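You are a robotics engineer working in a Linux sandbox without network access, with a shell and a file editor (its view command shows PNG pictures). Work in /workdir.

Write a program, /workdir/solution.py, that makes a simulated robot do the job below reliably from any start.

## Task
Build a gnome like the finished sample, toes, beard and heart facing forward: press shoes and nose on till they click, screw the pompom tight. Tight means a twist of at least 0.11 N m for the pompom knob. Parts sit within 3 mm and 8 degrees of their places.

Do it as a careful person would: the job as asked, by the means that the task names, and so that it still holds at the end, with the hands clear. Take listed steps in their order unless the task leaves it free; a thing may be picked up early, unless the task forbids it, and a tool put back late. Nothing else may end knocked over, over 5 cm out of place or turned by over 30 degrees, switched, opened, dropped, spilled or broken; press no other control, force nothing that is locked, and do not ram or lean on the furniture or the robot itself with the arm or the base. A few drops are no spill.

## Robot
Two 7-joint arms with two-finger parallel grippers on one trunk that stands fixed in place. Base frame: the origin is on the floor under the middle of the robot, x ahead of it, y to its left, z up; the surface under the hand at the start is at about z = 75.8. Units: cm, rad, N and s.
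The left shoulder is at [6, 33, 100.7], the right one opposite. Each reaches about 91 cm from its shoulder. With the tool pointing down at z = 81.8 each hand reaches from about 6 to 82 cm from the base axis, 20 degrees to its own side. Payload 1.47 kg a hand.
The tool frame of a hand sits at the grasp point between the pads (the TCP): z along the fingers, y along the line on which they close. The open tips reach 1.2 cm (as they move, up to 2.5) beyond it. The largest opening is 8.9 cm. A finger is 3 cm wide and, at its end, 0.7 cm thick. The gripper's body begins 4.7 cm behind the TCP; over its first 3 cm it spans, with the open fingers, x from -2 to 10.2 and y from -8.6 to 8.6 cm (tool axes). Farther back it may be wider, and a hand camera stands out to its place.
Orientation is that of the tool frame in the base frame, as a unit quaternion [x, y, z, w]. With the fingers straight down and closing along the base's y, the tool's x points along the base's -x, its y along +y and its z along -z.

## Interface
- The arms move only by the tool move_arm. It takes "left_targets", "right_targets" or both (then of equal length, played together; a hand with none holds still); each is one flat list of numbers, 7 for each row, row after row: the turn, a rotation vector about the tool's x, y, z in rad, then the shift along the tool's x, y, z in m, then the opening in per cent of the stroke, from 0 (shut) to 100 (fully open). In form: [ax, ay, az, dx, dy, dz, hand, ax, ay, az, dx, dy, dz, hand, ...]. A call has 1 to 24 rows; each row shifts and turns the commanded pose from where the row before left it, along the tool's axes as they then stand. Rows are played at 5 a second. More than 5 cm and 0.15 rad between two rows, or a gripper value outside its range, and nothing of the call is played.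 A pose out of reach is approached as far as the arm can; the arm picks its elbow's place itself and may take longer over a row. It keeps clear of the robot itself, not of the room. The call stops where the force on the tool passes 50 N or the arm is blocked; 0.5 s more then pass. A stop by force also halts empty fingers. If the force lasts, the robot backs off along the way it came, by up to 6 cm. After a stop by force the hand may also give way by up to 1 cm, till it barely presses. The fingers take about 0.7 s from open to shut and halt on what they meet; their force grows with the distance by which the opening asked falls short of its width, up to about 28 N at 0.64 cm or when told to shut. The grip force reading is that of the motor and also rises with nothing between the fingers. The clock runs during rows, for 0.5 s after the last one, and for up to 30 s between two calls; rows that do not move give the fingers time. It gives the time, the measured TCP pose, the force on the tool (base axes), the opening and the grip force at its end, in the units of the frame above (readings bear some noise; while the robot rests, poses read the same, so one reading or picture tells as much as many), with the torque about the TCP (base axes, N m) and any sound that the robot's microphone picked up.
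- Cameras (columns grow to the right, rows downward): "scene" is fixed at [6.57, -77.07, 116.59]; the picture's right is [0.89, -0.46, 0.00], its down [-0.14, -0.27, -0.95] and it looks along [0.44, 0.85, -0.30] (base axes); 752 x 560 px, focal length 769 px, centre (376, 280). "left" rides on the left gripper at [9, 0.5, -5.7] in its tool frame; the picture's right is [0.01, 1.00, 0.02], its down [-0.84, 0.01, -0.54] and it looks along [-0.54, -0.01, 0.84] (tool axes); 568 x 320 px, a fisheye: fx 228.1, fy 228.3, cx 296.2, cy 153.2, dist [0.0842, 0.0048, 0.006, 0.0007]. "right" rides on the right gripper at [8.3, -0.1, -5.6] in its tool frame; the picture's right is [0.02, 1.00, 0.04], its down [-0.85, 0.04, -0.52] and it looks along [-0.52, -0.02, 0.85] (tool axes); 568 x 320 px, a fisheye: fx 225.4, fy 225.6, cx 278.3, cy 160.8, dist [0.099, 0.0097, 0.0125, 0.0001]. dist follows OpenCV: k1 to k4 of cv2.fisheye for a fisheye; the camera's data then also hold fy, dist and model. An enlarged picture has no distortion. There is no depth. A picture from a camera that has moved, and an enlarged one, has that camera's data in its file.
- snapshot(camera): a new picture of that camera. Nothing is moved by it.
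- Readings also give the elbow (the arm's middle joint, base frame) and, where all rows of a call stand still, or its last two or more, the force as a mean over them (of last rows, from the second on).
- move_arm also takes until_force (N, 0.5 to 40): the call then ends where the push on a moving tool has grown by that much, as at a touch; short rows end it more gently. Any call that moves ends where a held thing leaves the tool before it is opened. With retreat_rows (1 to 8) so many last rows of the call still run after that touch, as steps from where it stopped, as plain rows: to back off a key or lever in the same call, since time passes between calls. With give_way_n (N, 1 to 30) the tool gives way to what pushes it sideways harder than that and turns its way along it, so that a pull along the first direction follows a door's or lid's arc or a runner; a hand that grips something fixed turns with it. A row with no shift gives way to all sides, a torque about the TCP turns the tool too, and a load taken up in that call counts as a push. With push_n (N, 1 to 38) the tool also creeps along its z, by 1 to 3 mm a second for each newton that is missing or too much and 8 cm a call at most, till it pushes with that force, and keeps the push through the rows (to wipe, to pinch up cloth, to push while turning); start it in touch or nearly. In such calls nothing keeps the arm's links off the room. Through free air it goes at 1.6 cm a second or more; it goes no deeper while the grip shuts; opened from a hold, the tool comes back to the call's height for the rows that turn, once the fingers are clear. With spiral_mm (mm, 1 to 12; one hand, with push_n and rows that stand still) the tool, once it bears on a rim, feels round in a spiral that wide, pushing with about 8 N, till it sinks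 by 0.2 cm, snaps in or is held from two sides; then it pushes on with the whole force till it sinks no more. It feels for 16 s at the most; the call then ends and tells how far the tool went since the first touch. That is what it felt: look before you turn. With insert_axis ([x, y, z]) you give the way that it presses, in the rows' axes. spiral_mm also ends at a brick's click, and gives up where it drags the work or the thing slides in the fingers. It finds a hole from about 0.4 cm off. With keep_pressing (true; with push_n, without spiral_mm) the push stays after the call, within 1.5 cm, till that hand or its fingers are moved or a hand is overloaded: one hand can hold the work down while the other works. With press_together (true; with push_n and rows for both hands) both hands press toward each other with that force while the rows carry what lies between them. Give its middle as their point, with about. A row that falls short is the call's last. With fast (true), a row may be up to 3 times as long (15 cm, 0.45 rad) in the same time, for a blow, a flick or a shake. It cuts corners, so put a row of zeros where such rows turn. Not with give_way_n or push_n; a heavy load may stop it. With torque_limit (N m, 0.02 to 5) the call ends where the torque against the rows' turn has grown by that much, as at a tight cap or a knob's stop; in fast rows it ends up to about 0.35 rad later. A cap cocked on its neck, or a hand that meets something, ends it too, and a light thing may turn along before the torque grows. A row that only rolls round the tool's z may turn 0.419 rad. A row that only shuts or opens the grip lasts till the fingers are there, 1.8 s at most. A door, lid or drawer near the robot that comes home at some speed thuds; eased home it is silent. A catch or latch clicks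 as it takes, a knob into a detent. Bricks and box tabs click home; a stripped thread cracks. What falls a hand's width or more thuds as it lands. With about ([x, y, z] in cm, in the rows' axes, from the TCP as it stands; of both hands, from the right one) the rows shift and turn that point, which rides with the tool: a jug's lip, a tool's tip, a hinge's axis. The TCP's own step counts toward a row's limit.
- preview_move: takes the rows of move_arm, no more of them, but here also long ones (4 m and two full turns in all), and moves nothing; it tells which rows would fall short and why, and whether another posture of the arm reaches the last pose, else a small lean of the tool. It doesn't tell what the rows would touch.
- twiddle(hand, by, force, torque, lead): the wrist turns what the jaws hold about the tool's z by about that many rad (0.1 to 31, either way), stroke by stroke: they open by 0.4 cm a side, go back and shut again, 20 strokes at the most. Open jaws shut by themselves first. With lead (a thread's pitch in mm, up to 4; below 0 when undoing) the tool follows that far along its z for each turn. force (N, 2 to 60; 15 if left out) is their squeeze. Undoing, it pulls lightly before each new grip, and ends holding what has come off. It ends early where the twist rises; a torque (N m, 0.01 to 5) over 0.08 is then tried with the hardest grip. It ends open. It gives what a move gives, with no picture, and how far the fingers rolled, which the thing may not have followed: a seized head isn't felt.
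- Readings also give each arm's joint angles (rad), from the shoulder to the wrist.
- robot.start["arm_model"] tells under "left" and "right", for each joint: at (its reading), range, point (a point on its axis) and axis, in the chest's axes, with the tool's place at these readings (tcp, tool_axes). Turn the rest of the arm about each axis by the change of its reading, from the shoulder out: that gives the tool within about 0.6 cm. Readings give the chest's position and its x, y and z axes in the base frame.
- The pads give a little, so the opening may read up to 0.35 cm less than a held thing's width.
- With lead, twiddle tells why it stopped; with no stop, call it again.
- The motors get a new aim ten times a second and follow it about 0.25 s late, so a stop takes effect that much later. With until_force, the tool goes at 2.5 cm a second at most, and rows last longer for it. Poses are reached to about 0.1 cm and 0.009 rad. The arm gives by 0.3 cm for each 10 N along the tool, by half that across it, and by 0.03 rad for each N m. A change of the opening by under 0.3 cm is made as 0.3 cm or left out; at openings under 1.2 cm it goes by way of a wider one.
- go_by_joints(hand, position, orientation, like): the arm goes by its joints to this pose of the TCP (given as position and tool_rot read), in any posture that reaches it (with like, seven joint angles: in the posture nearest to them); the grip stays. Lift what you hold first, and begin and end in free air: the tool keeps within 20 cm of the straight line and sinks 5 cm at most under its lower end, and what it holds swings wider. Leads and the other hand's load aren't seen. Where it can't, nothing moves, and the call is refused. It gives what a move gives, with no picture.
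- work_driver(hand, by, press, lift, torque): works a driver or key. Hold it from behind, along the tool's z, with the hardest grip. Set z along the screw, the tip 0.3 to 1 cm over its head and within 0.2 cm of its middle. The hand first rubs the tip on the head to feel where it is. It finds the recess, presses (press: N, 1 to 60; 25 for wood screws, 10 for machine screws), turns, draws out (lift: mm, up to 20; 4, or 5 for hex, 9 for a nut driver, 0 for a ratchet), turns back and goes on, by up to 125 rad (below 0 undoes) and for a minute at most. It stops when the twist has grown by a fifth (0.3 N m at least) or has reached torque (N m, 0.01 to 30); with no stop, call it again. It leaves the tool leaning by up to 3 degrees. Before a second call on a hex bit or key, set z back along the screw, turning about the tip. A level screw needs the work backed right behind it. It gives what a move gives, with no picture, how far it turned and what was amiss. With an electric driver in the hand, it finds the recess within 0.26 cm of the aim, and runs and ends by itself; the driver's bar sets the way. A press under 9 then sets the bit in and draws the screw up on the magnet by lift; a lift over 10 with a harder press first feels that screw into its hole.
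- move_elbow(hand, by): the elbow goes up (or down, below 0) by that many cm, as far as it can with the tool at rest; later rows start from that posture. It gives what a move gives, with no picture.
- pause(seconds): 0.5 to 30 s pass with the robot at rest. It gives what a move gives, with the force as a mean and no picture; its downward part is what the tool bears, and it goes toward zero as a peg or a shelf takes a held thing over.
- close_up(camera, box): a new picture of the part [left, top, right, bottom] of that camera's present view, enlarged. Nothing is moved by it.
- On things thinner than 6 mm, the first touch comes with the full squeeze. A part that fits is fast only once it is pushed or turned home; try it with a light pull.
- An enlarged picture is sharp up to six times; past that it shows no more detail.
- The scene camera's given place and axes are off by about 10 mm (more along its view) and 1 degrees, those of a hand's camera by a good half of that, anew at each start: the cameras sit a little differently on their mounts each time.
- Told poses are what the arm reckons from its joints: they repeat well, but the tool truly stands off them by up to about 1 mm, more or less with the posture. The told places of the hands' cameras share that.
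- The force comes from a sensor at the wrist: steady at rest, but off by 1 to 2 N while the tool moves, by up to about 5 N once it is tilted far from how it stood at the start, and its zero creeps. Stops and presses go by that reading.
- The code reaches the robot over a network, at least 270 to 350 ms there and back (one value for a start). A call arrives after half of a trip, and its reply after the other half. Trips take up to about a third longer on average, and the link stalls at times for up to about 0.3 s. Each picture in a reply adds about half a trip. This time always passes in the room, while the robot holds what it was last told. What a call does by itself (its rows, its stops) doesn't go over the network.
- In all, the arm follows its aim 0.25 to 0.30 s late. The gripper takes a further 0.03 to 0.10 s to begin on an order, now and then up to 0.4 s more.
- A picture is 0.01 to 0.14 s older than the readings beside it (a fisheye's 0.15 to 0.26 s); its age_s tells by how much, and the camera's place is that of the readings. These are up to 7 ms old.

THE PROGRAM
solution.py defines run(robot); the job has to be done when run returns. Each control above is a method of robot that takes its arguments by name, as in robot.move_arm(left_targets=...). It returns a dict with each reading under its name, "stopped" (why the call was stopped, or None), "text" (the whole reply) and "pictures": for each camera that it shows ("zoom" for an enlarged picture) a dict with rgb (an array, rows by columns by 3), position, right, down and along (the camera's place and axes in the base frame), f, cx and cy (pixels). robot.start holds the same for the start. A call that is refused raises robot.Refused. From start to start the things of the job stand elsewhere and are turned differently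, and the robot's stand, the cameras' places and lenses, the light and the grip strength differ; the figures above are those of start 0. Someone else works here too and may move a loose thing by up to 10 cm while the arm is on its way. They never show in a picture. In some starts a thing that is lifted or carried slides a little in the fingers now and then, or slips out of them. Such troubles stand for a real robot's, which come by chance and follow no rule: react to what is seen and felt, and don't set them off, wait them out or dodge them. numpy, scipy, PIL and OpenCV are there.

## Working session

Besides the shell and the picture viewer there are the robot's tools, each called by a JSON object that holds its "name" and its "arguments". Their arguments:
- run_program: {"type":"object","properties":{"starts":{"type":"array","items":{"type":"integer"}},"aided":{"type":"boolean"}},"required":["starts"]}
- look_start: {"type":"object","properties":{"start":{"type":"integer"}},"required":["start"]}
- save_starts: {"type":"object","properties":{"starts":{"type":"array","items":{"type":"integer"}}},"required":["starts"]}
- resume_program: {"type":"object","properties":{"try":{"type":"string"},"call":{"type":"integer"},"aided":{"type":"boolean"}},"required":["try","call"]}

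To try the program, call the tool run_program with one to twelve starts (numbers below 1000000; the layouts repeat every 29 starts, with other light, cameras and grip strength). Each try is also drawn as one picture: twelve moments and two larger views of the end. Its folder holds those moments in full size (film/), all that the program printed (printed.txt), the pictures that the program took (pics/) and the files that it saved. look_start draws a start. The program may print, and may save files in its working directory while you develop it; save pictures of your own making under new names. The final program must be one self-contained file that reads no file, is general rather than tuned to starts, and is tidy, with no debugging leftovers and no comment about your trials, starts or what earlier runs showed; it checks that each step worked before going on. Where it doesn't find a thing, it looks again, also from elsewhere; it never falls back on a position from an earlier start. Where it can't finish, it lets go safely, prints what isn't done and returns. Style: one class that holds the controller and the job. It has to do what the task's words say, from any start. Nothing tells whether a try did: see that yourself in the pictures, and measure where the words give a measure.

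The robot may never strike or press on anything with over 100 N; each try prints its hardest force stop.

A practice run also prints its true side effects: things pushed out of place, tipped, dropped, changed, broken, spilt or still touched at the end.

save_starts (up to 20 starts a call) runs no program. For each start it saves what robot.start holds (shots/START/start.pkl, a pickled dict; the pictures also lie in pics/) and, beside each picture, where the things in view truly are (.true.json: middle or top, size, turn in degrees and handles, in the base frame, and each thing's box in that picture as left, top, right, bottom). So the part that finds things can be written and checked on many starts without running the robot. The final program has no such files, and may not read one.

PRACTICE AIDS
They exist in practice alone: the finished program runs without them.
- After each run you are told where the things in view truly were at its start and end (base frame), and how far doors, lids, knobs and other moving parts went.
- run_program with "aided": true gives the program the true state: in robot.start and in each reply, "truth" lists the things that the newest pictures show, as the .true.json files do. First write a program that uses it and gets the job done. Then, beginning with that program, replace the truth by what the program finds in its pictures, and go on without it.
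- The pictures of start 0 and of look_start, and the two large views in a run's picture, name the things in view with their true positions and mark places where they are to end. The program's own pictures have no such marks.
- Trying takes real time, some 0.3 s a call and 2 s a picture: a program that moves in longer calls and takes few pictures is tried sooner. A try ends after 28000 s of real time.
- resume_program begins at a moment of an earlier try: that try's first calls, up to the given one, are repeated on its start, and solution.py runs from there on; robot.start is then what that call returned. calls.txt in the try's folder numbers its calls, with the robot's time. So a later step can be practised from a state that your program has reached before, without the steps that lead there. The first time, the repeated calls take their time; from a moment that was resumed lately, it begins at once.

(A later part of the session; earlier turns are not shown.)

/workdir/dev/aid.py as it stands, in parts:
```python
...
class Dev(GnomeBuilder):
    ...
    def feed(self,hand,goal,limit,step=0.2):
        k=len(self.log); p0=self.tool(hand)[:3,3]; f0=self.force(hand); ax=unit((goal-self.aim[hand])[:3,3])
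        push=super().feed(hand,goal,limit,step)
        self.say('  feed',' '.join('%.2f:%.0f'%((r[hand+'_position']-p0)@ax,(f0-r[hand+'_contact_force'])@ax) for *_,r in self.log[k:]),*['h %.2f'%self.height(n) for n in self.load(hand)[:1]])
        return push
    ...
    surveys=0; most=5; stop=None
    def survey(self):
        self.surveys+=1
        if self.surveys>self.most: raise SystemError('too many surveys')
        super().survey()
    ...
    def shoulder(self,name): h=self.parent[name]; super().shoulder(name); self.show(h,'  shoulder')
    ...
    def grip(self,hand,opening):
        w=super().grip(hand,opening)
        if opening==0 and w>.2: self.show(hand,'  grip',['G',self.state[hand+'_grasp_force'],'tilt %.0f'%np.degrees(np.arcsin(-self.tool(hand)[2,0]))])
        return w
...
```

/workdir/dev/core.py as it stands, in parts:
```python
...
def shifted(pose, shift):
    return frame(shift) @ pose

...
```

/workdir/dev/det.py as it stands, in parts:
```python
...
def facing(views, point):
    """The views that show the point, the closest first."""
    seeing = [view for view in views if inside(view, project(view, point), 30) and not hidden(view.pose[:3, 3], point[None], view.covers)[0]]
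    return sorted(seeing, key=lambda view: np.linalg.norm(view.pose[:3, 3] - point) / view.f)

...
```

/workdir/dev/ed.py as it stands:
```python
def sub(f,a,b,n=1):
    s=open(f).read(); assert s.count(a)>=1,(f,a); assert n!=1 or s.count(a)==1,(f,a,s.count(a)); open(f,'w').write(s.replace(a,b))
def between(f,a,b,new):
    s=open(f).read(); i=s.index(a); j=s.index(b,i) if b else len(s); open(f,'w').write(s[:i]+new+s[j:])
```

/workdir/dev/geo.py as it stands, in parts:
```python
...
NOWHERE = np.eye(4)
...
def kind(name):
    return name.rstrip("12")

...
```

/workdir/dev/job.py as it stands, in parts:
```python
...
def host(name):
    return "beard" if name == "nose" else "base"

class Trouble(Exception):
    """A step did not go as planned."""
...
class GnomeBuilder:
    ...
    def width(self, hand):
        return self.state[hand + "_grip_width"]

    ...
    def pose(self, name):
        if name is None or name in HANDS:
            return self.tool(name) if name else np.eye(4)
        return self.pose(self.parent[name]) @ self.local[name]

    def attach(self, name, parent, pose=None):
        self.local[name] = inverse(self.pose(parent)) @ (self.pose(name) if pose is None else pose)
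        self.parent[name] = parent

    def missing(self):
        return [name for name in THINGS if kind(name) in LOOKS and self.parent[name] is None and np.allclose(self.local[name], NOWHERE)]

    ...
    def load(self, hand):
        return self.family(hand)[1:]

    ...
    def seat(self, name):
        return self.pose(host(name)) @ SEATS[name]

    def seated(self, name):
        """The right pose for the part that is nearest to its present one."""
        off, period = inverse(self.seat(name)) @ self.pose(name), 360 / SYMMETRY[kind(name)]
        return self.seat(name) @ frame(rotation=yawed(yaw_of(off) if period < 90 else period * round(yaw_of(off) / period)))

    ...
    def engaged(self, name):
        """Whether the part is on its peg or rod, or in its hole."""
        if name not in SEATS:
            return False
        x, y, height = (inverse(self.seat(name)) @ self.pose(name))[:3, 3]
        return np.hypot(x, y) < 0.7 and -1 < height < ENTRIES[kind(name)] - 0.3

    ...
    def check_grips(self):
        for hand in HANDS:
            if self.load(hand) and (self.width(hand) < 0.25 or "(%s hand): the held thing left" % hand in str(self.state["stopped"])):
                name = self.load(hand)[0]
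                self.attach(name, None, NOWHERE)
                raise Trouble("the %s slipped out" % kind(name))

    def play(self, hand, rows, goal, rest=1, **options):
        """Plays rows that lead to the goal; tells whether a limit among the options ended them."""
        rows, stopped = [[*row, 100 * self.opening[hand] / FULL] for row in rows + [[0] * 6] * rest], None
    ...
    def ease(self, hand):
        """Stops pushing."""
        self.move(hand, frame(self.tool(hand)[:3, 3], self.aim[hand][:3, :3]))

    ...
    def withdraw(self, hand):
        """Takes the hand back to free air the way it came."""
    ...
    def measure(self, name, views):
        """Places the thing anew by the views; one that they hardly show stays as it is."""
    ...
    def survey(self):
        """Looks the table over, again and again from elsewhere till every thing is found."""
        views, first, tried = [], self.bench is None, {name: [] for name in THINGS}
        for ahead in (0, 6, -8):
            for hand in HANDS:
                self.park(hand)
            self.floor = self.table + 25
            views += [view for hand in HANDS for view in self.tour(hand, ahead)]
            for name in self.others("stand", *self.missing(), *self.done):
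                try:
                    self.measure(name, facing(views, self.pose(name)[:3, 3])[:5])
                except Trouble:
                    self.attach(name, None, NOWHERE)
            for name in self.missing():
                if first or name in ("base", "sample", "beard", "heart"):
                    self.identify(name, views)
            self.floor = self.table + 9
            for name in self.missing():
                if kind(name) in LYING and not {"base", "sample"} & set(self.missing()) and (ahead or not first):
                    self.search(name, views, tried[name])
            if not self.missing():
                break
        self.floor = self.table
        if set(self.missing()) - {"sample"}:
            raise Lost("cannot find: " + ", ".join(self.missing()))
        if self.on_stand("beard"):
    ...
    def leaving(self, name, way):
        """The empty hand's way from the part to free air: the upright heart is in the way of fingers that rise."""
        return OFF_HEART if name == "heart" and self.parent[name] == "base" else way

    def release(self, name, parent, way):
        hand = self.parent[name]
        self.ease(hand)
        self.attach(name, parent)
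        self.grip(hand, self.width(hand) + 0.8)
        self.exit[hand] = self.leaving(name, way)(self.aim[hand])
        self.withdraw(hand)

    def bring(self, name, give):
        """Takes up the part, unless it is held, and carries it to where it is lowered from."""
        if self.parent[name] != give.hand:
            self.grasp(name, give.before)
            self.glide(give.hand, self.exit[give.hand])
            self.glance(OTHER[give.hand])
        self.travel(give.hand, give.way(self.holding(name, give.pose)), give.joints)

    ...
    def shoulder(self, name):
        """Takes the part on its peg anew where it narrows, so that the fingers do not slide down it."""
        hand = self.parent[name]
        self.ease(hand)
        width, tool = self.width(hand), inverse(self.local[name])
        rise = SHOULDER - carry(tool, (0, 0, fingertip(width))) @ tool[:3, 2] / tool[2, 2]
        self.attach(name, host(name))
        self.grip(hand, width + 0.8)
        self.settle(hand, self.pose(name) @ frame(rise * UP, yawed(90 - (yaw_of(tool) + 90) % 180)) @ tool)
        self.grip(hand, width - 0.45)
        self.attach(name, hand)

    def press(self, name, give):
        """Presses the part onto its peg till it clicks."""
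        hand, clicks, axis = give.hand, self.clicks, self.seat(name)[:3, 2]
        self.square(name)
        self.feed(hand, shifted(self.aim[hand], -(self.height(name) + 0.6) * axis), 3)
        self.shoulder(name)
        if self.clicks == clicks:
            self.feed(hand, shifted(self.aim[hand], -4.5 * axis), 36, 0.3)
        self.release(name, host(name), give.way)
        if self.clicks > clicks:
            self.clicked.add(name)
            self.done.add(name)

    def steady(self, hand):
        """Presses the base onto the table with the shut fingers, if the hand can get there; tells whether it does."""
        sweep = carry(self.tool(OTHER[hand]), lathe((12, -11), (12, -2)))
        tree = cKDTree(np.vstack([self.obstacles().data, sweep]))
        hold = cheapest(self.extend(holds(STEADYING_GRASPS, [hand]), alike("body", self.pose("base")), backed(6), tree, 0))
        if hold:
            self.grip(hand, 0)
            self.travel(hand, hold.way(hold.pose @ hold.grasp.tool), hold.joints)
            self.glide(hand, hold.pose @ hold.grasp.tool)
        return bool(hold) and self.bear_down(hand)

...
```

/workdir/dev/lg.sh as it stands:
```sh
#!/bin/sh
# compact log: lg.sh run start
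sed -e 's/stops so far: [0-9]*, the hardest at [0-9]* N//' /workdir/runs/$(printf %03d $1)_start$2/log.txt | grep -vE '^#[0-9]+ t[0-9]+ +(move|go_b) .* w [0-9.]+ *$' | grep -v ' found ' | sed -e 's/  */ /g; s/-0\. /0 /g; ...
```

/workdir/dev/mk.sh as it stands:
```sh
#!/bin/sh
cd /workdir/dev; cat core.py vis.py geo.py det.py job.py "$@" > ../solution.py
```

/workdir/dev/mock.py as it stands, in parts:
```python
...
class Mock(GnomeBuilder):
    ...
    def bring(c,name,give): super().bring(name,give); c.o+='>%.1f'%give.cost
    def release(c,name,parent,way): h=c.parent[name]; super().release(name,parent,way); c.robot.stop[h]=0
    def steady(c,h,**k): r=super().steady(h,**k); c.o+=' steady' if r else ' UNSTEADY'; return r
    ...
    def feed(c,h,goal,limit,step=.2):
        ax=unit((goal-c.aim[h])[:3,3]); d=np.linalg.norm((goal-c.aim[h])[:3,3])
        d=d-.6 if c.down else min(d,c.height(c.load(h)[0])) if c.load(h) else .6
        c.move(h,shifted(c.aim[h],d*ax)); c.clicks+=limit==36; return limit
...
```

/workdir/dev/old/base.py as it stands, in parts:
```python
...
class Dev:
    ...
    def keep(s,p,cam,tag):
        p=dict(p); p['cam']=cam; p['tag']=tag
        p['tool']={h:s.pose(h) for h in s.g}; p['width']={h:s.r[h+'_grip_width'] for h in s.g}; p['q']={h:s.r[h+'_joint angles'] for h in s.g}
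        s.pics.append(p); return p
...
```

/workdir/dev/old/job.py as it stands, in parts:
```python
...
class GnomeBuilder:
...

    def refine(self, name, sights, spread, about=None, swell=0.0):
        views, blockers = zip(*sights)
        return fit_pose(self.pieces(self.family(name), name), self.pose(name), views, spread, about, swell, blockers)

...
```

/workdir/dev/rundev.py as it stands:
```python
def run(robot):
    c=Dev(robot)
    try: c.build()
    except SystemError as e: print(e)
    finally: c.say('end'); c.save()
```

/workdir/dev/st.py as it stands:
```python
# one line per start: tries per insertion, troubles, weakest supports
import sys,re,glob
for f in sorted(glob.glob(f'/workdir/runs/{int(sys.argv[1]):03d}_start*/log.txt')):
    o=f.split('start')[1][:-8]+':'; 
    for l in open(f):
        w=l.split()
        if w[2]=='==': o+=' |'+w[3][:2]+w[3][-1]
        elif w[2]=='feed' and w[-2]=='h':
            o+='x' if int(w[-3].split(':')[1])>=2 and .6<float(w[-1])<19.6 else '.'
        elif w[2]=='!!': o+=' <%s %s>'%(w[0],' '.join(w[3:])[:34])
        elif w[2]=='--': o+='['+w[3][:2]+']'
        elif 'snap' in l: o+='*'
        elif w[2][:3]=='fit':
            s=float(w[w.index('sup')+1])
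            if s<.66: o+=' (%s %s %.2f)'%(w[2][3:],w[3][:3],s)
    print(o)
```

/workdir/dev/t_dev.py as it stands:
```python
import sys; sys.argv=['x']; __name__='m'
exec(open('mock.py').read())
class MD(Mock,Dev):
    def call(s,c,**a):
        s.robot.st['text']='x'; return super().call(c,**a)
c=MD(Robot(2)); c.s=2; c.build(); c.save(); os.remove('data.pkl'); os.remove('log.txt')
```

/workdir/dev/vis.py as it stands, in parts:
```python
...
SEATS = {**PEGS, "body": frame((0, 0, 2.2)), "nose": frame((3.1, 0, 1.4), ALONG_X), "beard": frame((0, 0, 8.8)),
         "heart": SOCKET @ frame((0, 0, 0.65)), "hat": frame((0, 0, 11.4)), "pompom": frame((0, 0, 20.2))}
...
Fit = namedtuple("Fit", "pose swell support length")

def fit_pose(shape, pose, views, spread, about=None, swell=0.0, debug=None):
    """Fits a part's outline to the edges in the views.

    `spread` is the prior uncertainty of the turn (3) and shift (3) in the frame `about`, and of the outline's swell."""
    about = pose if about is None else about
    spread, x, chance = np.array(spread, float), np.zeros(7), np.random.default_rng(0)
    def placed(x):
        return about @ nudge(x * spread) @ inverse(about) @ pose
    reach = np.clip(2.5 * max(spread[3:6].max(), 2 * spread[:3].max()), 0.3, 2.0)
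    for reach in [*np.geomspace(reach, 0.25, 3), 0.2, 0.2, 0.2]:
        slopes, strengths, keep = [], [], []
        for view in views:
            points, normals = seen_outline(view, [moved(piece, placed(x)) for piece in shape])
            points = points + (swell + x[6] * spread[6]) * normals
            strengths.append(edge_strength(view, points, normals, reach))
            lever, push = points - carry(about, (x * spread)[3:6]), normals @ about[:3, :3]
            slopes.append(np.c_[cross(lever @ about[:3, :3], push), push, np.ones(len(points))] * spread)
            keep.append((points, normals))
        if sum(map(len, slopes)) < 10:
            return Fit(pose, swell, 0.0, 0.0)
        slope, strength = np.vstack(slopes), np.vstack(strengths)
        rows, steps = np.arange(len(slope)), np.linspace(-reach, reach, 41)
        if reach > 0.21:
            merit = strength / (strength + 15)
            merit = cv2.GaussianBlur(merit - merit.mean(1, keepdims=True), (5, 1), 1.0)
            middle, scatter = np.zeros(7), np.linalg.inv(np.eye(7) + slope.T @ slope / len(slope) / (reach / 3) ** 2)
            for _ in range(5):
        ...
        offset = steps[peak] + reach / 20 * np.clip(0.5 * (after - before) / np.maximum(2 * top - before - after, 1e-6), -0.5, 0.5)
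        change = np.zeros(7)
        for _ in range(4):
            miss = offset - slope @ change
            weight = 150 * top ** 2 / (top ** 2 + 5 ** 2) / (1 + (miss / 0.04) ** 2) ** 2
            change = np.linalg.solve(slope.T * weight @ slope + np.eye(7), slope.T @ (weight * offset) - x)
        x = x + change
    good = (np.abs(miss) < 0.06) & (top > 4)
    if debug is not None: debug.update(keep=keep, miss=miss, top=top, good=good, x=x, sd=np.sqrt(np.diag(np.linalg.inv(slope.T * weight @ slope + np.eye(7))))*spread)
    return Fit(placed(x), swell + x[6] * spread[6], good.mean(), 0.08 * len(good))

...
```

```bash
cd /workdir/dev && cp job.py ../old/job_r31.py 2>/dev/null || cp job.py old/job_r31.py; cat > e9.py <<'EOF'
from ed import *
f='job.py'
sub(f,'''                name = self.load(hand)[0]
                self.attach(name, None, NOWHERE)
                raise Trouble("the %s slipped out" % kind(name))''','''                name = self.load(hand)[0]
                if self.engaged(name):
                    self.attach(name, host(name), self.seated(name))
                else:
                    self.attach(name, None, NOWHERE)
                raise Trouble("the %s slipped out" % kind(name))''')
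between(f,'    def release(self, name, parent, way):','    def bring(','''    def release(self, name, parent, way):
        """Leaves the held part where it is."""
        hand = self.parent[name]
        self.ease(hand)
        self.attach(name, parent)
        self.let_go(hand, self.leaving(name, way))

    def let_go(self, hand, way):
        """Opens the hand a little and takes it that way to free air."""
        self.grip(hand, self.width(hand) + 0.8)
        self.exit[hand] = way(self.aim[hand])
        self.withdraw(hand)

''')
sub(f,'''        self.grip(hand, width - 0.45)
        self.attach(name, hand)
''','''        self.grip(hand, width - 0.45)
''')
sub(f,'''"""Takes the part on its peg anew where it narrows, so that the fingers do not slide down it."""''','''"""Leaves the part on its peg and sets the fingers where it narrows, so that they do not slide down it."""''')
between(f,'        self.shoulder(name)\n','    def steady(','''        try:
            self.shoulder(name)
            with suppress(Trouble):
                if self.clicks == clicks:
                    self.feed(hand, shifted(self.aim[hand], -4.5 * axis), 36, 0.3)
                self.ease(hand)
        finally:
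            if self.clicks > clicks:
                self.clicked.add(name)
                self.done.add(name)
            self.let_go(hand, give.way)

''')
sub(f,'''        self.floor = self.table
        if set(self.missing()) - {"sample"}:''','''        self.floor = self.table
        for name in () if first else set(self.missing()) & set(SEATS):
            self.attach(name, host(name), self.seat(name))
            self.confirm(name, views)
        if set(self.missing()) - {"sample"}:''')
sub(f,'''                try:
                    self.measure(name, facing(views, self.pose(name)[:3, 3])[:5])
                except Trouble:
                    self.attach(name, None, NOWHERE)
''','''                self.confirm(name, views)
''')
sub(f,'''    def survey(self):
        """Looks the table over, again and again from elsewhere till every thing is found."""''','''    def confirm(self, name, views):
        """Counts the thing as missing unless the views show it where it is thought to be."""
        try:
            self.measure(name, facing(views, self.pose(name)[:3, 3])[:5])
        except Trouble:
            self.attach(name, None, NOWHERE)

    def survey(self):
        """Looks the table over, again and again from elsewhere till every thing is found; a dropped part may also be on its seat."""''')
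f='vis.py'
sub(f,', swell=0.0, debug=None):',', swell=0.0):')
sub(f,'slopes, strengths, keep = [], [], []','slopes, strengths = [], []')
sub(f,'            keep.append((points, normals))\n','')
between(f,'    if debug is not None','    return Fit(placed(x)','')
sub(f,'def fit_pose(shape, pose, views, spread, about=None,','def fit_pose(shape, pose, views, spread, about,')
sub(f,'    about = pose if about is None else about\n','')
EOF
cp vis.py old/vis_dbg.py 2>/dev/null || cp vis.py ../old/vis_dbg.py; ls old ../old 2>/dev/null | head -30; python e9.py && sed -i "s/    def release(c,name,parent,way): h=c.parent\[name\]; super().release(name,parent,way); c.robot.stop\[h\]=0/    def let_go(c,h,way): super().let_go(h,way); c.robot.stop[h]=0/; s/min(d,c.height(c.load(h)\[0\])) if c.load(h) else .6/min(d,c.height(c.load(h)[0])) if c.load(h) else .6*(limit<36)/" mock.py && OMP_NUM_THREADS=1 python mock.py 20 && python t_dev.py && ./mk.sh aid.py rundev.py; python -c "import pyflakes" ; which black autopep8 ruff flake8
```

```text
old:
aid.py
base.py
cal1.py
cal2.py
cal3.py
core.py
ctl.py
det.py
det_r17.py
e1.py
e2.py
e3.py
e4.py
e5.py
geo.py
geo_r17.py
geo_r26.py
job.py
job_r13.py
job_r17.py
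job_r26.py
job_r31.py
job_run11.py
ld.py
load.py
mini.py
t_col.py
t_det.py
t_fit.py
20 sho:r1.6>2.8' sho:l0.4>1.2 bod:l0.0>0.1 bea:r0.5>1.2 nos:l0.0>0.0 [>-0.4] bea:l0.0>0.1' [ hea:l0.7>1.6] hea:l0.3>1.1' hat:r0.0>1.0 pom:r0.0>0.0 steady 423 calls 45s
the gnome is builtTraceback (most recent call last):
  File "<string>", line 1, in <module>
    import pyflakes
ModuleNotFoundError: No module named 'pyflakes'
which: no black in (/usr/local/sbin:/usr/local/bin:/usr/sbin:/usr/bin:/sbin:/bin)
which: no autopep8 in (/usr/local/sbin:/usr/local/bin:/usr/sbin:/usr/bin:/sbin:/bin)
which: no ruff in (/usr/local/sbin:/usr/local/bin:/usr/sbin:/usr/bin:/sbin:/bin)
which: no flake8 in (/usr/local/sbin:/usr/local/bin:/usr/sbin:/usr/bin:/sbin:/bin)
```

```bash
cd /workdir/dev && python - <<'EOF'
from ed import *
sub('job.py','''        for name in () if first else set(self.missing()) & set(SEATS):
            self.attach(name, host(name), self.seat(name))
            self.confirm(name, views)
''','''        for name in self.missing():
            if name in SEATS and host(name) not in self.missing() and not first:
                self.attach(name, host(name), self.seat(name))
                self.confirm(name, views)
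''')
EOF
./mk.sh aid.py rundev.py; python -c "import ast;ast.parse(open('/workdir/solution.py').read())"; df -h /workdir | tail -1; du -sh ../runs
```

```text
/dev/vda        252G  5.7G   76G   7% /
4.1G	../runs
```

{"name": "run_program", "arguments": {"starts": [310,316,318,340,344,345,346,347], "aided": true}}

```text
start 310: the program ran to its end; ended at 1654 s after 1017 calls; force stops 0; side effects: none; picture: runs/032_start310/film.png
truly, at the start (base frame, cm): log slice base middle [48.9, 6.8, 86.9], turned 0.0 degrees; gnome body middle [48.0, -17.6, 79.5], turned -62.0 degrees; gnome beard middle [46.3, 32.4, 82.2], turned -63.0 degrees; gnome hat middle [49.6, -7.7, 80.6], turned 115.0 degrees; heart pick middle [34.0, 30.5, 76.8], turned -76.0 degrees; gnome shoe middle [37.0, 2.1, 77.3], turned 103.0 degrees; gnome shoe middle [36.6, 6.2, 77.3], turned -85.0 degrees; gnome nose middle [38.4, 13.2, 77.2], turned -156.0 degrees; pompom knob middle [36.2, 19.4, 77.6], turned 97.0 degrees; finished sample gnome middle [40.5, 45.8, 87.7], turned -61.0 degrees; drying stand middle [46.9, 30.0, 80.3], turned -78.0 degrees; loose rose head middle [67.8, -9.3, 78.4], turned -126.0 degrees; pliers middle [55.4, 35.0, 77.3], turned 108.0 degrees; small wooden heart middle [65.3, 10.5, 77.1], turned 92.0 degrees; heat tool switch middle [37.4, 67.0, 81.7], slid to -0.0 (shut 0.0, open 1.3); sample sign middle [27.1, 39.2, 78.2], turned -76.0 degrees
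truly, at the end (base frame, cm): log slice base middle [49.2, 6.8, 86.9], turned 0.0 degrees; gnome body middle [49.2, 6.9, 81.7], turned -79.0 degrees; gnome beard middle [49.2, 6.3, 84.2], turned 0.0 degrees; gnome hat middle [49.2, 6.9, 92.0], turned 94.0 degrees; heart pick middle [54.8, 5.6, 82.8], turned 4.0 degrees; gnome shoe middle [51.1, 1.6, 79.5], turned -1.0 degrees; gnome shoe middle [47.1, 1.7, 79.5], turned 1.0 degrees; gnome nose middle [49.2, 2.8, 86.5], turned 0.0 degrees; pompom knob middle [49.1, 6.9, 97.8], turned 65.0 degrees; finished sample gnome middle [40.5, 45.8, 87.7], turned -61.0 degrees; sample sign middle [27.1, 39.2, 78.2], turned -76.0 degrees; heat tool switch middle [37.4, 67.0, 81.7], slid to -0.0 (shut 0.0, open 1.3); craft heat tool middle [36.2, 64.3, 78.9], turned -112.0 degrees; drying stand middle [46.8, 30.1, 80.3], turned -77.0 degrees; pliers middle [55.4, 35.0, 77.3], turned 108.0 degrees
truly, parts that move: heat tool switch slides from 0 (shut) to 13 (open) mm: -0 at the start, -0 to -0 on the way, -0 at the end
body: missed the body
the gnome is built

start 316: the program ran to its end; ended at 1811 s after 1116 calls; force stops 0; side effects: none; picture: runs/032_start316/film.png
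truly, at the start (base frame, cm): log slice base middle [51.9, -18.1, 87.6], turned -99.0 degrees; gnome body middle [38.1, -40.5, 80.1], turned 11.0 degrees; gnome beard middle [59.0, 9.0, 82.8], turned -104.0 degrees; gnome hat middle [52.2, -35.2, 81.3], turned -93.0 degrees; heart pick middle [43.5, -1.9, 77.4], turned 149.0 degrees; gnome shoe middle [43.1, -24.0, 77.9], turned -51.0 degrees; gnome shoe middle [48.1, 7.2, 77.9], turned -178.0 degrees; gnome nose middle [40.7, -34.5, 77.9], turned 79.0 degrees; pompom knob middle [39.4, -13.1, 78.2], turned 165.0 degrees; sample sign middle [46.8, 17.6, 78.8], turned -113.0 degrees; finished sample gnome middle [63.3, 22.8, 88.4], turned -102.0 degrees; drying stand middle [58.5, 6.6, 80.9], turned -104.0 degrees; loose rose head middle [60.1, -39.7, 79.0], turned -85.0 degrees; loose rose head middle [69.7, -28.2, 79.0], turned -68.0 degrees; small wooden heart middle [71.4, -18.3, 77.7], turned 40.0 degrees; pliers middle [73.0, 4.0, 77.9], turned 59.0 degrees
truly, at the end (base frame, cm): log slice base middle [52.1, -18.2, 87.6], turned -94.0 degrees; gnome body middle [52.2, -18.1, 82.3], turned -32.0 degrees; gnome beard middle [51.6, -18.0, 84.8], turned -94.0 degrees; gnome hat middle [52.2, -18.1, 92.6], turned -178.0 degrees; heart pick middle [50.9, -23.4, 83.4], turned -89.0 degrees; gnome shoe middle [46.9, -19.8, 80.1], turned -94.0 degrees; gnome shoe middle [47.1, -15.8, 80.1], turned -95.0 degrees; gnome nose middle [48.2, -17.8, 87.1], turned -94.0 degrees; pompom knob middle [52.2, -18.1, 98.4], turned 141.0 degrees
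truly, parts that move: heat tool switch slides from 0 (shut) to 13 (open) mm: -0 at the start, -0 to -0 on the way, -0 at the end
heart: the heart slipped out
heart: something is in the right hand's way
heart: no hand can move the heart
the gnome is built

start 318: the program ran to its end; ended at 1579 s after 912 calls; force stops 0; side effects: none; picture: runs/032_start318/film.png
truly, at the start (base frame, cm): log slice base middle [56.6, 6.3, 86.1], turned -64.0 degrees; gnome body middle [54.1, -12.8, 78.6], turned 137.0 degrees; gnome beard middle [53.8, 33.5, 81.3], turned -77.0 degrees; gnome hat middle [42.4, 10.5, 79.8], turned 37.0 degrees; heart pick middle [53.8, 19.4, 75.9], turned -57.0 degrees; gnome shoe middle [37.4, 27.9, 76.4], turned 97.0 degrees; gnome shoe middle [60.2, -6.0, 76.4], turned 92.0 degrees; gnome nose middle [42.0, 18.4, 76.4], turned -150.0 degrees; pompom knob middle [48.3, -16.2, 76.7], turned -161.0 degrees; drying stand middle [54.4, 31.1, 79.4], turned -77.0 degrees; sample sign middle [36.2, 44.1, 77.3], turned -44.0 degrees; finished sample gnome middle [47.9, 47.6, 86.9], turned -64.0 degrees; small wooden heart middle [68.3, 14.4, 76.2], turned 31.0 degrees; pliers middle [63.6, 37.7, 76.4], turned 121.0 degrees; hot glue stick middle [71.6, 21.1, 76.2], turned 108.0 degrees; hot glue stick middle [71.4, 26.9, 76.2], turned 128.0 degrees
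truly, at the end (base frame, cm): log slice base middle [56.8, 6.4, 86.1], turned -61.0 degrees; gnome body middle [56.9, 6.6, 80.8], turned 87.0 degrees; gnome beard middle [56.4, 6.2, 83.3], turned -61.0 degrees; gnome hat middle [56.8, 6.6, 91.1], turned 33.0 degrees; heart pick middle [58.8, 1.4, 81.9], turned 121.0 degrees; gnome shoe middle [51.3, 5.8, 78.6], turned -60.0 degrees; gnome shoe middle [53.3, 2.3, 78.6], turned -60.0 degrees; gnome nose middle [53.4, 4.5, 85.6], turned -61.0 degrees; pompom knob middle [56.9, 6.5, 96.9], turned -150.0 degrees; sample sign middle [36.2, 44.1, 77.3], turned -44.0 degrees; finished sample gnome middle [47.9, 47.6, 86.9], turned -64.0 degrees; drying stand middle [54.4, 31.1, 79.4], turned -77.0 degrees
truly, parts that move: heat tool switch slides from 0 (shut) to 13 (open) mm: -0 at the start, -0 to -0 on the way, -0 at the end
nose: stopped in row 1 (left hand): the held thing left the tool; the commanded pose is now the measured one
the gnome is built

start 340: the program ran to its end; ended at 1251 s after 767 calls; force stops 0; side effects: gnome beard is still touched; picture: runs/032_start340/film.png
truly, at the start (base frame, cm): log slice base middle [43.8, -9.0, 86.6], turned 113.0 degrees; gnome body middle [27.5, -14.1, 79.2], turned -43.0 degrees; gnome beard middle [43.9, 21.7, 81.9], turned -66.0 degrees; gnome hat middle [45.2, -33.4, 80.3], turned -141.0 degrees; heart pick middle [39.6, 6.6, 76.5], turned -117.0 degrees; gnome shoe middle [38.5, -28.3, 77.0], turned -135.0 degrees; gnome shoe middle [33.2, -6.5, 77.0], turned 67.0 degrees; gnome nose middle [35.5, -23.5, 76.9], turned -31.0 degrees; pompom knob middle [29.4, 9.3, 77.3], turned 79.0 degrees; finished sample gnome middle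 [40.7, 35.2, 87.4], turned -79.0 degrees; drying stand middle [45.0, 19.5, 80.0], turned -66.0 degrees; loose rose head middle [58.2, -14.9, 78.1], turned -71.0 degrees; sample sign middle [30.2, 27.1, 77.9], turned -56.0 degrees; loose rose head middle [57.1, -24.2, 78.1], turned -92.0 degrees; small wooden heart middle [59.1, -3.9, 76.8], turned 23.0 degrees; hot glue stick middle [57.9, 4.3, 76.8], turned 139.0 degrees
truly, at the end (base frame, cm): log slice base middle [43.6, -8.9, 86.6], turned 114.0 degrees; gnome body middle [43.5, -9.1, 81.4], turned 84.0 degrees; gnome beard middle [33.0, -21.7, 83.4], turned 30.0 degrees; gnome hat middle [45.2, -33.4, 80.3], turned -141.0 degrees; heart pick middle [39.6, 6.6, 76.5], turned -117.0 degrees; gnome shoe middle [49.1, -8.7, 79.2], turned 115.0 degrees; gnome shoe middle [47.5, -5.1, 79.2], turned 113.0 degrees; gnome nose middle [9.0, -13.7, 5.6], turned 96.0 degrees; pompom knob middle [29.4, 9.3, 77.3], turned 79.0 degrees; loose rose head middle [57.1, -24.2, 78.1], turned -92.0 degrees; loose rose head middle [58.2, -14.9, 78.1], turned -71.0 degrees; small wooden heart middle [59.1, -3.9, 76.8], turned 23.0 degrees; loose rose head middle [64.9, -27.4, 78.1], turned -152.0 degrees; hot glue stick middle [57.9, 4.3, 76.8], turned 139.0 degrees; small wooden heart middle [66.3, -6.3, 76.8], turned 131.0 degrees; spare floral wire middle [54.2, -48.0, 76.2]
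truly, parts that move: heat tool switch slides from 0 (shut) to 13 (open) mm: -0 at the start, -0 to -0 on the way, -0 at the end
shoe2: the body is not where it was
nose: stopped in row 1 (right hand): the held thing left the tool; the commanded pose is now the measured one
on the floor

start 344: the program ran to its end; ended at 1680 s after 1046 calls; force stops 0; side effects: none; picture: runs/032_start344/film.png
truly, at the start (base frame, cm): log slice base middle [52.4, -14.2, 87.6], turned -111.0 degrees; gnome body middle [52.3, -33.8, 80.2], turned 140.0 degrees; gnome beard middle [57.4, 9.0, 82.8], turned -75.0 degrees; gnome hat middle [41.3, -35.2, 81.3], turned -79.0 degrees; heart pick middle [57.4, -4.3, 77.5], turned 82.0 degrees; gnome shoe middle [44.9, -44.7, 77.9], turned -59.0 degrees; gnome shoe middle [42.5, -0.7, 77.9], turned -162.0 degrees; gnome nose middle [42.7, -10.5, 77.9], turned -175.0 degrees; pompom knob middle [37.3, -24.9, 78.2], turned -68.0 degrees; sample sign middle [46.8, 27.2, 78.9], turned -124.0 degrees; drying stand middle [57.7, 6.5, 81.0], turned -83.0 degrees; finished sample gnome middle [60.1, 22.6, 88.4], turned -83.0 degrees; loose rose head middle [67.3, -33.9, 79.1], turned -124.0 degrees; small wooden heart middle [69.7, -24.2, 77.8], turned 61.0 degrees; small wooden heart middle [70.4, -15.8, 77.8], turned 70.0 degrees; loose rose head middle [76.2, -29.8, 79.1], turned 85.0 degrees
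truly, at the end (base frame, cm): log slice base middle [52.3, -14.4, 87.6], turned -109.0 degrees; gnome body middle [52.5, -14.4, 82.4], turned 1.0 degrees; gnome beard middle [51.9, -14.2, 84.8], turned -110.0 degrees; gnome hat middle [52.5, -14.4, 92.7], turned 5.0 degrees; heart pick middle [49.8, -19.1, 83.4], turned -114.0 degrees; gnome shoe middle [48.2, -10.7, 80.1], turned -111.0 degrees; gnome shoe middle [46.8, -14.5, 80.1], turned -108.0 degrees; gnome nose middle [48.7, -13.0, 87.2], turned -110.0 degrees; pompom knob middle [52.4, -14.3, 98.4], turned -59.0 degrees; sample sign middle [46.8, 27.2, 78.9], turned -124.0 degrees
truly, parts that move: heat tool switch slides from 0 (shut) to 13 (open) mm: -0 at the start, -0 to -0 on the way, -0 at the end
nose: stopped in row 1 (left hand): the held thing left the tool; the commanded pose is now the measured one
the gnome is built

start 345: the program ran to its end; ended at 2433 s after 1418 calls; force stops 0; side effects: none; picture: runs/032_start345/film.png
truly, at the start (base frame, cm): log slice base middle [51.9, -18.1, 87.6], turned -99.0 degrees; gnome body middle [38.1, -40.5, 80.1], turned 11.0 degrees; gnome beard middle [59.0, 9.0, 82.8], turned -104.0 degrees; gnome hat middle [52.2, -35.2, 81.3], turned -93.0 degrees; heart pick middle [43.5, -1.9, 77.4], turned 149.0 degrees; gnome shoe middle [43.1, -24.0, 77.9], turned -51.0 degrees; gnome shoe middle [48.1, 7.2, 77.9], turned -178.0 degrees; gnome nose middle [40.7, -34.5, 77.9], turned 79.0 degrees; pompom knob middle [39.4, -13.1, 78.2], turned 165.0 degrees; sample sign middle [46.8, 17.6, 78.8], turned -113.0 degrees; finished sample gnome middle [63.3, 22.8, 88.4], turned -102.0 degrees; drying stand middle [58.5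, 6.6, 80.9], turned -104.0 degrees; loose rose head middle [60.1, -39.7, 79.0], turned -85.0 degrees; loose rose head middle [69.7, -28.2, 79.0], turned -68.0 degrees; small wooden heart middle [71.4, -18.3, 77.7], turned 40.0 degrees; pliers middle [73.0, 4.0, 77.9], turned 59.0 degrees
truly, at the end (base frame, cm): log slice base middle [55.5, -9.0, 87.6], turned -17.0 degrees; gnome body middle [55.6, -8.9, 82.3], turned -19.0 degrees; gnome beard middle [59.0, 8.9, 82.8], turned -88.0 degrees; gnome hat middle [52.2, -35.2, 81.3], turned -93.0 degrees; heart pick middle [43.5, -1.9, 77.4], turned 149.0 degrees; gnome shoe middle [52.1, -13.3, 80.1], turned -16.0 degrees; gnome shoe middle [55.9, -14.5, 80.1], turned -16.0 degrees; gnome nose middle [48.0, -19.5, 75.3], turned -85.0 degrees; pompom knob middle [39.4, -13.2, 78.2], turned 165.0 degrees
truly, parts that move: heat tool switch slides from 0 (shut) to 13 (open) mm: -0 at the start, -0 to -0 on the way, -0 at the end
shoe2: the base is not where it was
nose: the nose is not where it was
nose: cannot find: nose
nose: cannot find: nose
not done: nose, beard, heart, hat, pompom

start 346: the program ran to its end; ended at 2610 s after 1474 calls; force stops 0; side effects: none; picture: runs/032_start346/film.png
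truly, at the start (base frame, cm): log slice base middle [50.0, -6.0, 87.3], turned -104.0 degrees; gnome body middle [50.9, -32.9, 79.9], turned -26.0 degrees; gnome beard middle [58.7, 15.5, 82.6], turned -108.0 degrees; gnome hat middle [39.4, -23.7, 81.0], turned 162.0 degrees; heart pick middle [62.2, 0.7, 77.2], turned -8.0 degrees; gnome shoe middle [37.7, -14.5, 77.7], turned 39.0 degrees; gnome shoe middle [46.7, 16.8, 77.7], turned -117.0 degrees; gnome nose middle [41.9, 9.7, 77.6], turned -41.0 degrees; pompom knob middle [44.0, -18.4, 78.0], turned 84.0 degrees; sample sign middle [49.8, 26.2, 78.6], turned -64.0 degrees; drying stand middle [58.0, 13.0, 80.7], turned -108.0 degrees; finished sample gnome middle [62.2, 30.8, 88.1], turned -99.0 degrees; loose rose head middle [59.9, -31.8, 78.8], turned -128.0 degrees; loose rose head middle [64.8, -20.3, 78.8], turned -116.0 degrees; pliers middle [71.6, 13.4, 77.7], turned 110.0 degrees; small wooden heart middle [69.1, -8.5, 77.5], turned 41.0 degrees
truly, at the end (base frame, cm): log slice base middle [44.0, -0.9, 87.3], turned -100.0 degrees; gnome body middle [44.2, -0.8, 82.1], turned -36.0 degrees; gnome beard middle [43.5, -0.8, 84.6], turned -100.0 degrees; gnome hat middle [44.1, -0.8, 92.4], turned -116.0 degrees; heart pick middle [42.3, -5.9, 83.2], turned -102.0 degrees; gnome shoe middle [38.6, -1.9, 79.9], turned -99.0 degrees; gnome shoe middle [39.3, 2.1, 79.9], turned -100.0 degrees; gnome nose middle [40.1, -0.1, 86.9], turned -101.0 degrees; pompom knob middle [44.1, -0.8, 98.2], turned 93.0 degrees; sample sign middle [49.8, 26.2, 78.6], turned -64.0 degrees
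truly, parts that move: heat tool switch slides from 0 (shut) to 13 (open) mm: -0 at the start, -0 to -0 on the way, -0 at the end
shoe1: the base is not where it was
shoe1: something is in the left hand's way
shoe1: something is in the left hand's way
shoe1: the shoe does not lie as it should
nose: stopped in row 1 (left hand): the held thing left the tool; the commanded pose is now the measured one
nose: stopped in row 1 (left hand): the held thing left the tool; the commanded pose is now the measured one
the gnome is built

start 347: the program ran to its end; ended at 2474 s after 1383 calls; force stops 0; side effects: gnome nose does not stay where it was left; picture: runs/032_start347/film.png
truly, at the start (base frame, cm): log slice base middle [56.6, 6.3, 86.1], turned -64.0 degrees; gnome body middle [54.1, -12.8, 78.6], turned 137.0 degrees; gnome beard middle [53.8, 33.5, 81.3], turned -77.0 degrees; gnome hat middle [42.4, 10.5, 79.8], turned 37.0 degrees; heart pick middle [53.8, 19.4, 75.9], turned -57.0 degrees; gnome shoe middle [37.4, 27.9, 76.4], turned 97.0 degrees; gnome shoe middle [60.2, -6.0, 76.4], turned 92.0 degrees; gnome nose middle [42.0, 18.4, 76.4], turned -150.0 degrees; pompom knob middle [48.3, -16.2, 76.7], turned -161.0 degrees; drying stand middle [54.4, 31.1, 79.4], turned -77.0 degrees; finished sample gnome middle [47.9, 47.6, 86.9], turned -64.0 degrees; sample sign middle [36.2, 44.1, 77.3], turned -44.0 degrees; pliers middle [63.6, 37.7, 76.4], turned 121.0 degrees; small wooden heart middle [68.3, 14.4, 76.2], turned 31.0 degrees; hot glue stick middle [71.6, 21.1, 76.2], turned 108.0 degrees; hot glue stick middle [71.4, 26.9, 76.2], turned 128.0 degrees
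truly, at the end (base frame, cm): log slice base middle [56.9, 6.2, 86.1], turned -63.0 degrees; gnome body middle [57.1, 6.4, 80.8], turned 88.0 degrees; gnome beard middle [53.4, 33.4, 81.3], turned -73.0 degrees; gnome hat middle [42.4, 10.5, 79.8], turned 37.0 degrees; heart pick middle [53.8, 19.4, 75.9], turned -57.0 degrees; gnome shoe middle [51.4, 5.8, 78.6], turned -63.0 degrees; gnome shoe middle [53.2, 2.3, 78.6], turned -69.0 degrees; gnome nose middle [46.2, 28.7, 73.4], turned 159.0 degrees; pompom knob middle [48.3, -16.2, 76.7], turned -161.0 degrees; sample sign middle [36.2, 44.1, 77.3], turned -44.0 degrees; finished sample gnome middle [47.9, 47.6, 86.9], turned -64.0 degrees; drying stand middle [54.0, 31.1, 79.4], turned -75.0 degrees
truly, parts that move: heat tool switch slides from 0 (shut) to 13 (open) mm: -0 at the start, -0 to -0 on the way, -0 at the end
shoe2: stopped in row 1 (left hand): the held thing left the tool; the commanded pose is now the measured one
nose: missed the nose
nose: cannot find: nose
nose: cannot find: nose
not done: nose, beard, heart, hat, pompom
```

```bash
cd /workdir/dev && python st.py 32; for s in 340 318; do echo == $s; ./lg.sh 32 $s | grep -B14 -A8 'held thing left' | cut -c1-190 | head -34; done
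```

```text
310: |sh1 (5 bas 0.00).. |sh1.* |sh2 (16 bas 0.00)..* |boy <#294 missed the body> (31 bod 0.00)[ex] |boy.. |noe (49 bas 0.00) (50 hat 0.00)...*[se]. |bed (66 hat 0.00).. |het[se] (81 hat 0.00). |het (86 hat 0.00)[wa]xxxx.. |hat.. |pom.[be][be] |het.
316: |sh1x[wa]..* |sh2 (15 bod 0.64) (20 bas 0.00)..* |boy.. |noe. (45 hat 0.00)..*[se]. |bed (60 bas 0.00).. |het <#512 the heart slipped out> |het[se] <#600 something is in the right hand's w> |het <#672 no hand can move the heart> |het[wa].. |hat.. |het. |pomx[wa] (135 pom 0.00)xxx.[be][be][be]
318: |sh1..* |sh2 (13 hat 0.00) (17 bas 0.00)..* |boy.. |noe (36 bas 0.00). (44 bea 0.55) (46 bea 0.00).. <#367 stopped in row 1 (left hand): the >[se]. |noe..*[se]. |bed (66 hat 0.00).. |het (81 hat 0.00)[wa]x.. |hat.. |pom.[be][be]
340: |sh1x[wa]xxxxxxxxx..* |sh2 (33 bod 0.24) <#251 the body is not where it was>[se]. (38 bod 0.05)[ex] |sh2..* |boy (57 bas 0.00) (58 hat 0.00).. |noe...[se]. |noe[re].. <#658 stopped in row 1 (right hand): the>[se]. |noe
344: |sh1..* |sh2 (12 bod 0.51)x[wa] (18 sho 0.65)xxxxxx..* |boy.. |noe... <#447 stopped in row 1 (left hand): the >[se]. |noe..*[se]. |bed (85 bas 0.00).. |het[se]. |het[wa].. |hat.. |pomx[wa] (137 pom 0.00)xxxx[be][be]
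345: |sh1..* |sh2 (21 bod 0.00) (24 bas 0.15) <#247 the base is not where it was>[se]. (26 bas 0.03) |sh2..* |boy.. |noe...[se]. |noe. (78 nos 0.22) <#598 the nose is not where it was>[se]. (86 nos 0.38)[ex][ex][ex][ex][ex][ex][ex][ex][ex] (108 nos 0.44)[ex][ex][ex][ex][ex][ex][ex][ex][ex] (136 nos 0.48)
346: |sh1 (3 bas 0.08) <#105 the base is not where it was>[se] <#114 clear something is in the left han>[se] (5 sho 0.62) <#123 clear something is in the left han>[se]. <#139 clear the shoe does not lie as it > (7 bas 0.05) (15 sho 0.06)[ex] |sh1[se] (19 sho 0.47).[ex] |sh1[se] (24 bas 0.00).[ex] |sh1 (31 bas 0.00) (32 bod 0.00) (37 bas 0.62)..* |sh2 (44 bod 0.00)..* |boy.. |noe... <#641 stopped in row 1 (left hand): the >[se]. |noe.. <#782 stopped in row 1 (left hand): the >[se]. |noe..[se].. |noe..*[se]... |bed (125 bas 0.00).. |het[wa].. |hat.. |pomx[be][be] |het.
347: |sh1..* |sh2 (13 hat 0.00) (17 bas 0.00).. <#190 stopped in row 1 (left hand): the > |sh2.* |boy.. |noe (48 bas 0.00). (53 bas 0.64) (54 hat 0.00) (58 bea 0.00)..[se] (59 bea 0.62).... (61 nos 0.61) |noe. <#562 missed the nose>[se]..... (75 nos 0.43)[ex][ex][ex][ex][ex][ex][ex][ex][ex] (97 nos 0.45)[ex][ex][ex][ex][ex][ex][ex][ex][ex] (125 nos 0.38)
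== 340
#165 t253 fit20 base None [43.82 -9.22 76.03] 22.7 d [-0.01 0 0] [0 0 0.] sup 0.89 len 24 err [0 -0.2 0.1] -0
#168 t258 feed 0.10:3 h 1.14
#173 t260 fit21 shoe1 left [47.18 -5.42 79.98] 23.1 d [0.04 0 -0.02] [0 -0.1 0.2] sup 0.92 len 22 err [-0.1 -0.1 0.2] 0
#173 t260 fit22 base None [43.82 -9.21 76.03] 22.7 d [-0.01 0.01 0] [0 0 0.] sup 0.93 len 24 err [0 -0.2 0.2] -0
#176 t265 feed 0.10:2 0.10:6 h 1.11
#181 t266 fit23 shoe1 left [47.16 -5.79 79.87] 22.4 d [-0.03 0 0.05] [0.1 0.7 -0.3] sup 0.89 len 22 err [-0.1 0 0.2] -1
#181 t266 fit24 base None [43.81 -9.22 76.03] 22.7 d [0 0 0.] [0 0 -0.] sup 0.91 len 23 err [0 -0.2 0.2] -0
#183 t270 feed 0.08:3 h 1.17
#188 t272 fit25 shoe1 left [47.44 -5.4 80.01] 23.0 d [0.02 -0.01 -0.01] [0 -0.1 0.2] sup 0.89 len 22 err [-0.1 0 0.3] -0
#188 t272 fit26 base None [43.8 -9.21 76.04] 22.7 d [-0.02 0.01 0.01] [0 0 0.] sup 0.91 len 24 err [0 -0.2 0.2] -0
#194 t280 feed 0.21:0 0.38:0 0.52:-0 0.75:0 0.91:1 h 0.28
#196 t280 fit27 shoe1 left [46.99 -5.61 78.49] 23.0 d [-0.01 0.01 -0.03] [0.1 0.1 0] sup 0.85 len 14 err [-0.1 -0.1 0.2] 0
#198 t284 feed 0.02:3 h 0.25
#202 t289 shoulder l [47.35 -5.44 82.35] F [0.4, 0.7, 1.0] tw -0.01 w 1.97
#207 t296 move l [47.13 -5.21 80.94] F [0.9, 0.3, 0.9] tw -0.02 w 2.49 heard: snap stopped in row 1 (left hand): the held thing left the tool; the commanded pose is now t
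#217 t314 inspect
#229 t335 fit28 base None [43.53 -9.01 75.91] 23.9 d [-0.16 0.28 -0.13] [-0.1 0.1 1.2] sup 0.96 len 80 err [-0.2 -0.2 0] -0
#229 t335 fit29 shoe1 base [46.91 -5.32 78.1] 22.7 d [-0.02 0.01 0] [0 0 -1.3] sup 0.93 len 26 err [-0.1 -0.1 -0.1] 1
#229 t335 == shoe2
#240 t353 fit30 shoe2 None [38.99 -28.8 75.98] 135.0 d [0.04 -0.06 0.13] [0 0 -0.1] sup 0.99 len 27 err [0 0 0.] -0
#247 t364 grip l [38.34 -28.5 79.51] F [-4.1, 1.4, 18.7] tw 0.21 w 2.32 G 28.1 tilt 19
#248 t364 fit31 shoe2 left [38.88 -28.96 76.04] 138.3 d [-0.04 0.19 0.06] [0 -0.2 3.3] sup 0.88 len 10 err [-0.1 0.1 0.1] 0
#250 t368 fit32 base None [43.51 -9.03 75.85] 23.9 d [-0.03 -0.01 -0.07] [0 0 0.] sup 0.92 len 3 err [-0.2 -0.2 0] -0
--
#510 t798 fit71 beard left [30.68 0.33 83.22] -9.3 d [-0.14 0.01 0.03] [-0.3 1.2 -4.] sup 0.89 len 46 err [0 0 0.] -7
#516 t806 feed 0.13:0 0.33:0 0.55:0 0.67:0 0.68:6 h -6.31
#524 t817 fit72 nose None [35.51 -23.54 75.93] -165.0 d [-0.02 -0.05 0] [0 0 -0.] sup 1.00 len 14 err [0 0 0.]
#528 t824 grip r [35.57 -23.53 78.84] F [-0.1, -0.4, 0.3] tw -0.01 w 2.12 G 26.9 tilt 12
#529 t824 fit73 nose right [35.51 -23.51 75.92] -164.6 d [-0.01 -0.03 -0.01] [0 0 0.4] sup 1.00 len 5 err [0 0 0.]
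#531 t828 fit74 base None [43.47 -9.11 76.02] 24.3 d [-0.02 -0.01 0.13] [-0.1 0 -0.1] sup 0.86 len 59 err [-0.1 -0.1 0.1] 0
#532 t828 fit75 hat None [45.23 -33.35 76.17] -0.0 d [0.04 0.09 0.21] [0 0 -0.] sup 1.00 len 11 err [0 0.1 0.3]
#536 t835 fit76 nose right [33.3 0.4 87.12] 179.3 d [-0.02 0.02 -0.02] [0.2 0 -0.6] sup 1.00 len 5 err [0 0 -0.1]
#541 t841 fit77 beard left [30.82 0.3 78.33] -1.4 d [0.02 -0.02 -0.02] [0 0.1 -0.9] sup 0.80 len 100 err [0 0 -0.] -1
#545 t845 fit78 nose right [31.58 0.24 83.25] -178.1 d [-0.08 -0.06 -0.04] [-0.7 0.1 2.2] sup 0.98 len 7 err [0 -0.1 0]
== 318
#303 t543 fit37 hat None [42.39 10.56 75.31] -0.0 d [0.05 -0.01 -0.02] [0 0 -0.] sup 0.78 len 34 err [0 0.1 -0.1]
#307 t550 fit38 beard right [54.61 -9.34 82.86] 150.1 d [-0.03 0.01 0.06] [0 -0.1 0] sup 0.96 len 20 err [0 0 0.] 0
#314 t560 feed 0.14:0 0.32:-0 0.56:-0 0.75:0 0.75:2 0.75:7 h -6.31
#322 t574 fit39 nose None [41.99 18.4 75.37] 105.0 d [-0.06 -0.03 0] [0 0 -0.] sup 1.00 len 12 err [0 0 -0.]
#329 t585 grip l [41.95 18.52 78.4] F [-0.3, 0.9, -0.4] tw 0.00 w 2.12 G 27.8 tilt -24
#330 t585 fit40 nose left [42.03 18.4 75.37] 104.3 d [-0.01 -0.03 0] [0 0 -0.7] sup 1.00 len 5 err [0 0 -0.]
#332 t590 fit41 base None [56.76 6.59 75.39] -154.1 d [0.04 0.01 0.01] [0 0 -0.] sup 0.84 len 45 err [0.1 0.1 0] -0
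#333 t590 fit42 hat None [42.33 10.55 75.33] -0.0 d [-0.02 -0.02 -0.01] [0 0 0.] sup 0.96 len 2 err [-0.1 0.1 -0.1]
#338 t598 fit43 nose left [52.39 -8.04 86.68] 148.6 d [0 -0.03 -0.02] [-0.6 0 -1.1] sup 1.00 len 5 err [0 0.1 0]
#343 t605 fit44 beard right [54.59 -9.16 77.83] 151.3 d [0.09 -0.09 -0.12] [0 -0.9 0.3] sup 0.55 len 45 err [0 0 -0.] 1
#347 t610 fit45 nose left [54.03 -8.87 82.74] 147.5 d [0.01 -0.03 0] [-0.5 -0.1 -1.] sup 1.00 len 6 err [0 0 -0.]
#347 t610 fit46 beard right [54.59 -9.16 77.82] 151.3 d [0 0 0.] [0 0 -0.] sup 0.00 len 0 err [0 0 -0.] 1
#356 t622 feed 0.11:-0 0.30:-0 0.53:-0 0.73:-0 0.87:-0 h 0.25
#358 t624 feed 0.16:1 0.18:3 h 0.07
#365 t634 move l [52.99 -8.28 84.9] F [-0.4, 1.2, 0.2] tw 0.00 w 1.68 stopped in row 1 (left hand): the held thing left the tool; the commanded pose is now the measured o
#367 t638 !! stopped in row 1 (left hand): the held thing left the tool; the commanded pose is now the measured one
#372 t647 -- set down beard
#376 t654 fit47 beard right [52.83 33.29 90.68] -166.5 d [0.17 -0.03 0.07] [-0.4 -1.6 -0.3] sup 0.95 len 22 err [0 0.1 0.1] 0
#386 t669 feed 0.17:-0 0.36:0 0.65:0 0.88:0 1.17:-0 1.37:0 1.63:-0 1.79:3 h -2.13
#426 t737 tour left edge 64 table 75.41
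#460 t792 tour right edge 72 table 75.41
#460 t792 fit48 base None [56.8 6.63 75.33] -154.0 d [-0.01 -0.01 -0.05] [-0.2 0.1 0] sup 0.89 len 355 err [0.1 0.2 -0.1] -0
#460 t792 fit49 sample None [47.9 47.98 75.45] -154.3 d [-0.01 -0.01 -0.03] [0 0 -0.1] sup 0.90 len 127 err [0 0.4 0.1] -0
#460 t792 fit50 hat None [42.34 10.56 75.33] -0.0 d [-0.01 -0.01 -0.01] [0 0.1 0] sup 0.97 len 175 err [-0.1 0.1 -0.1]
```

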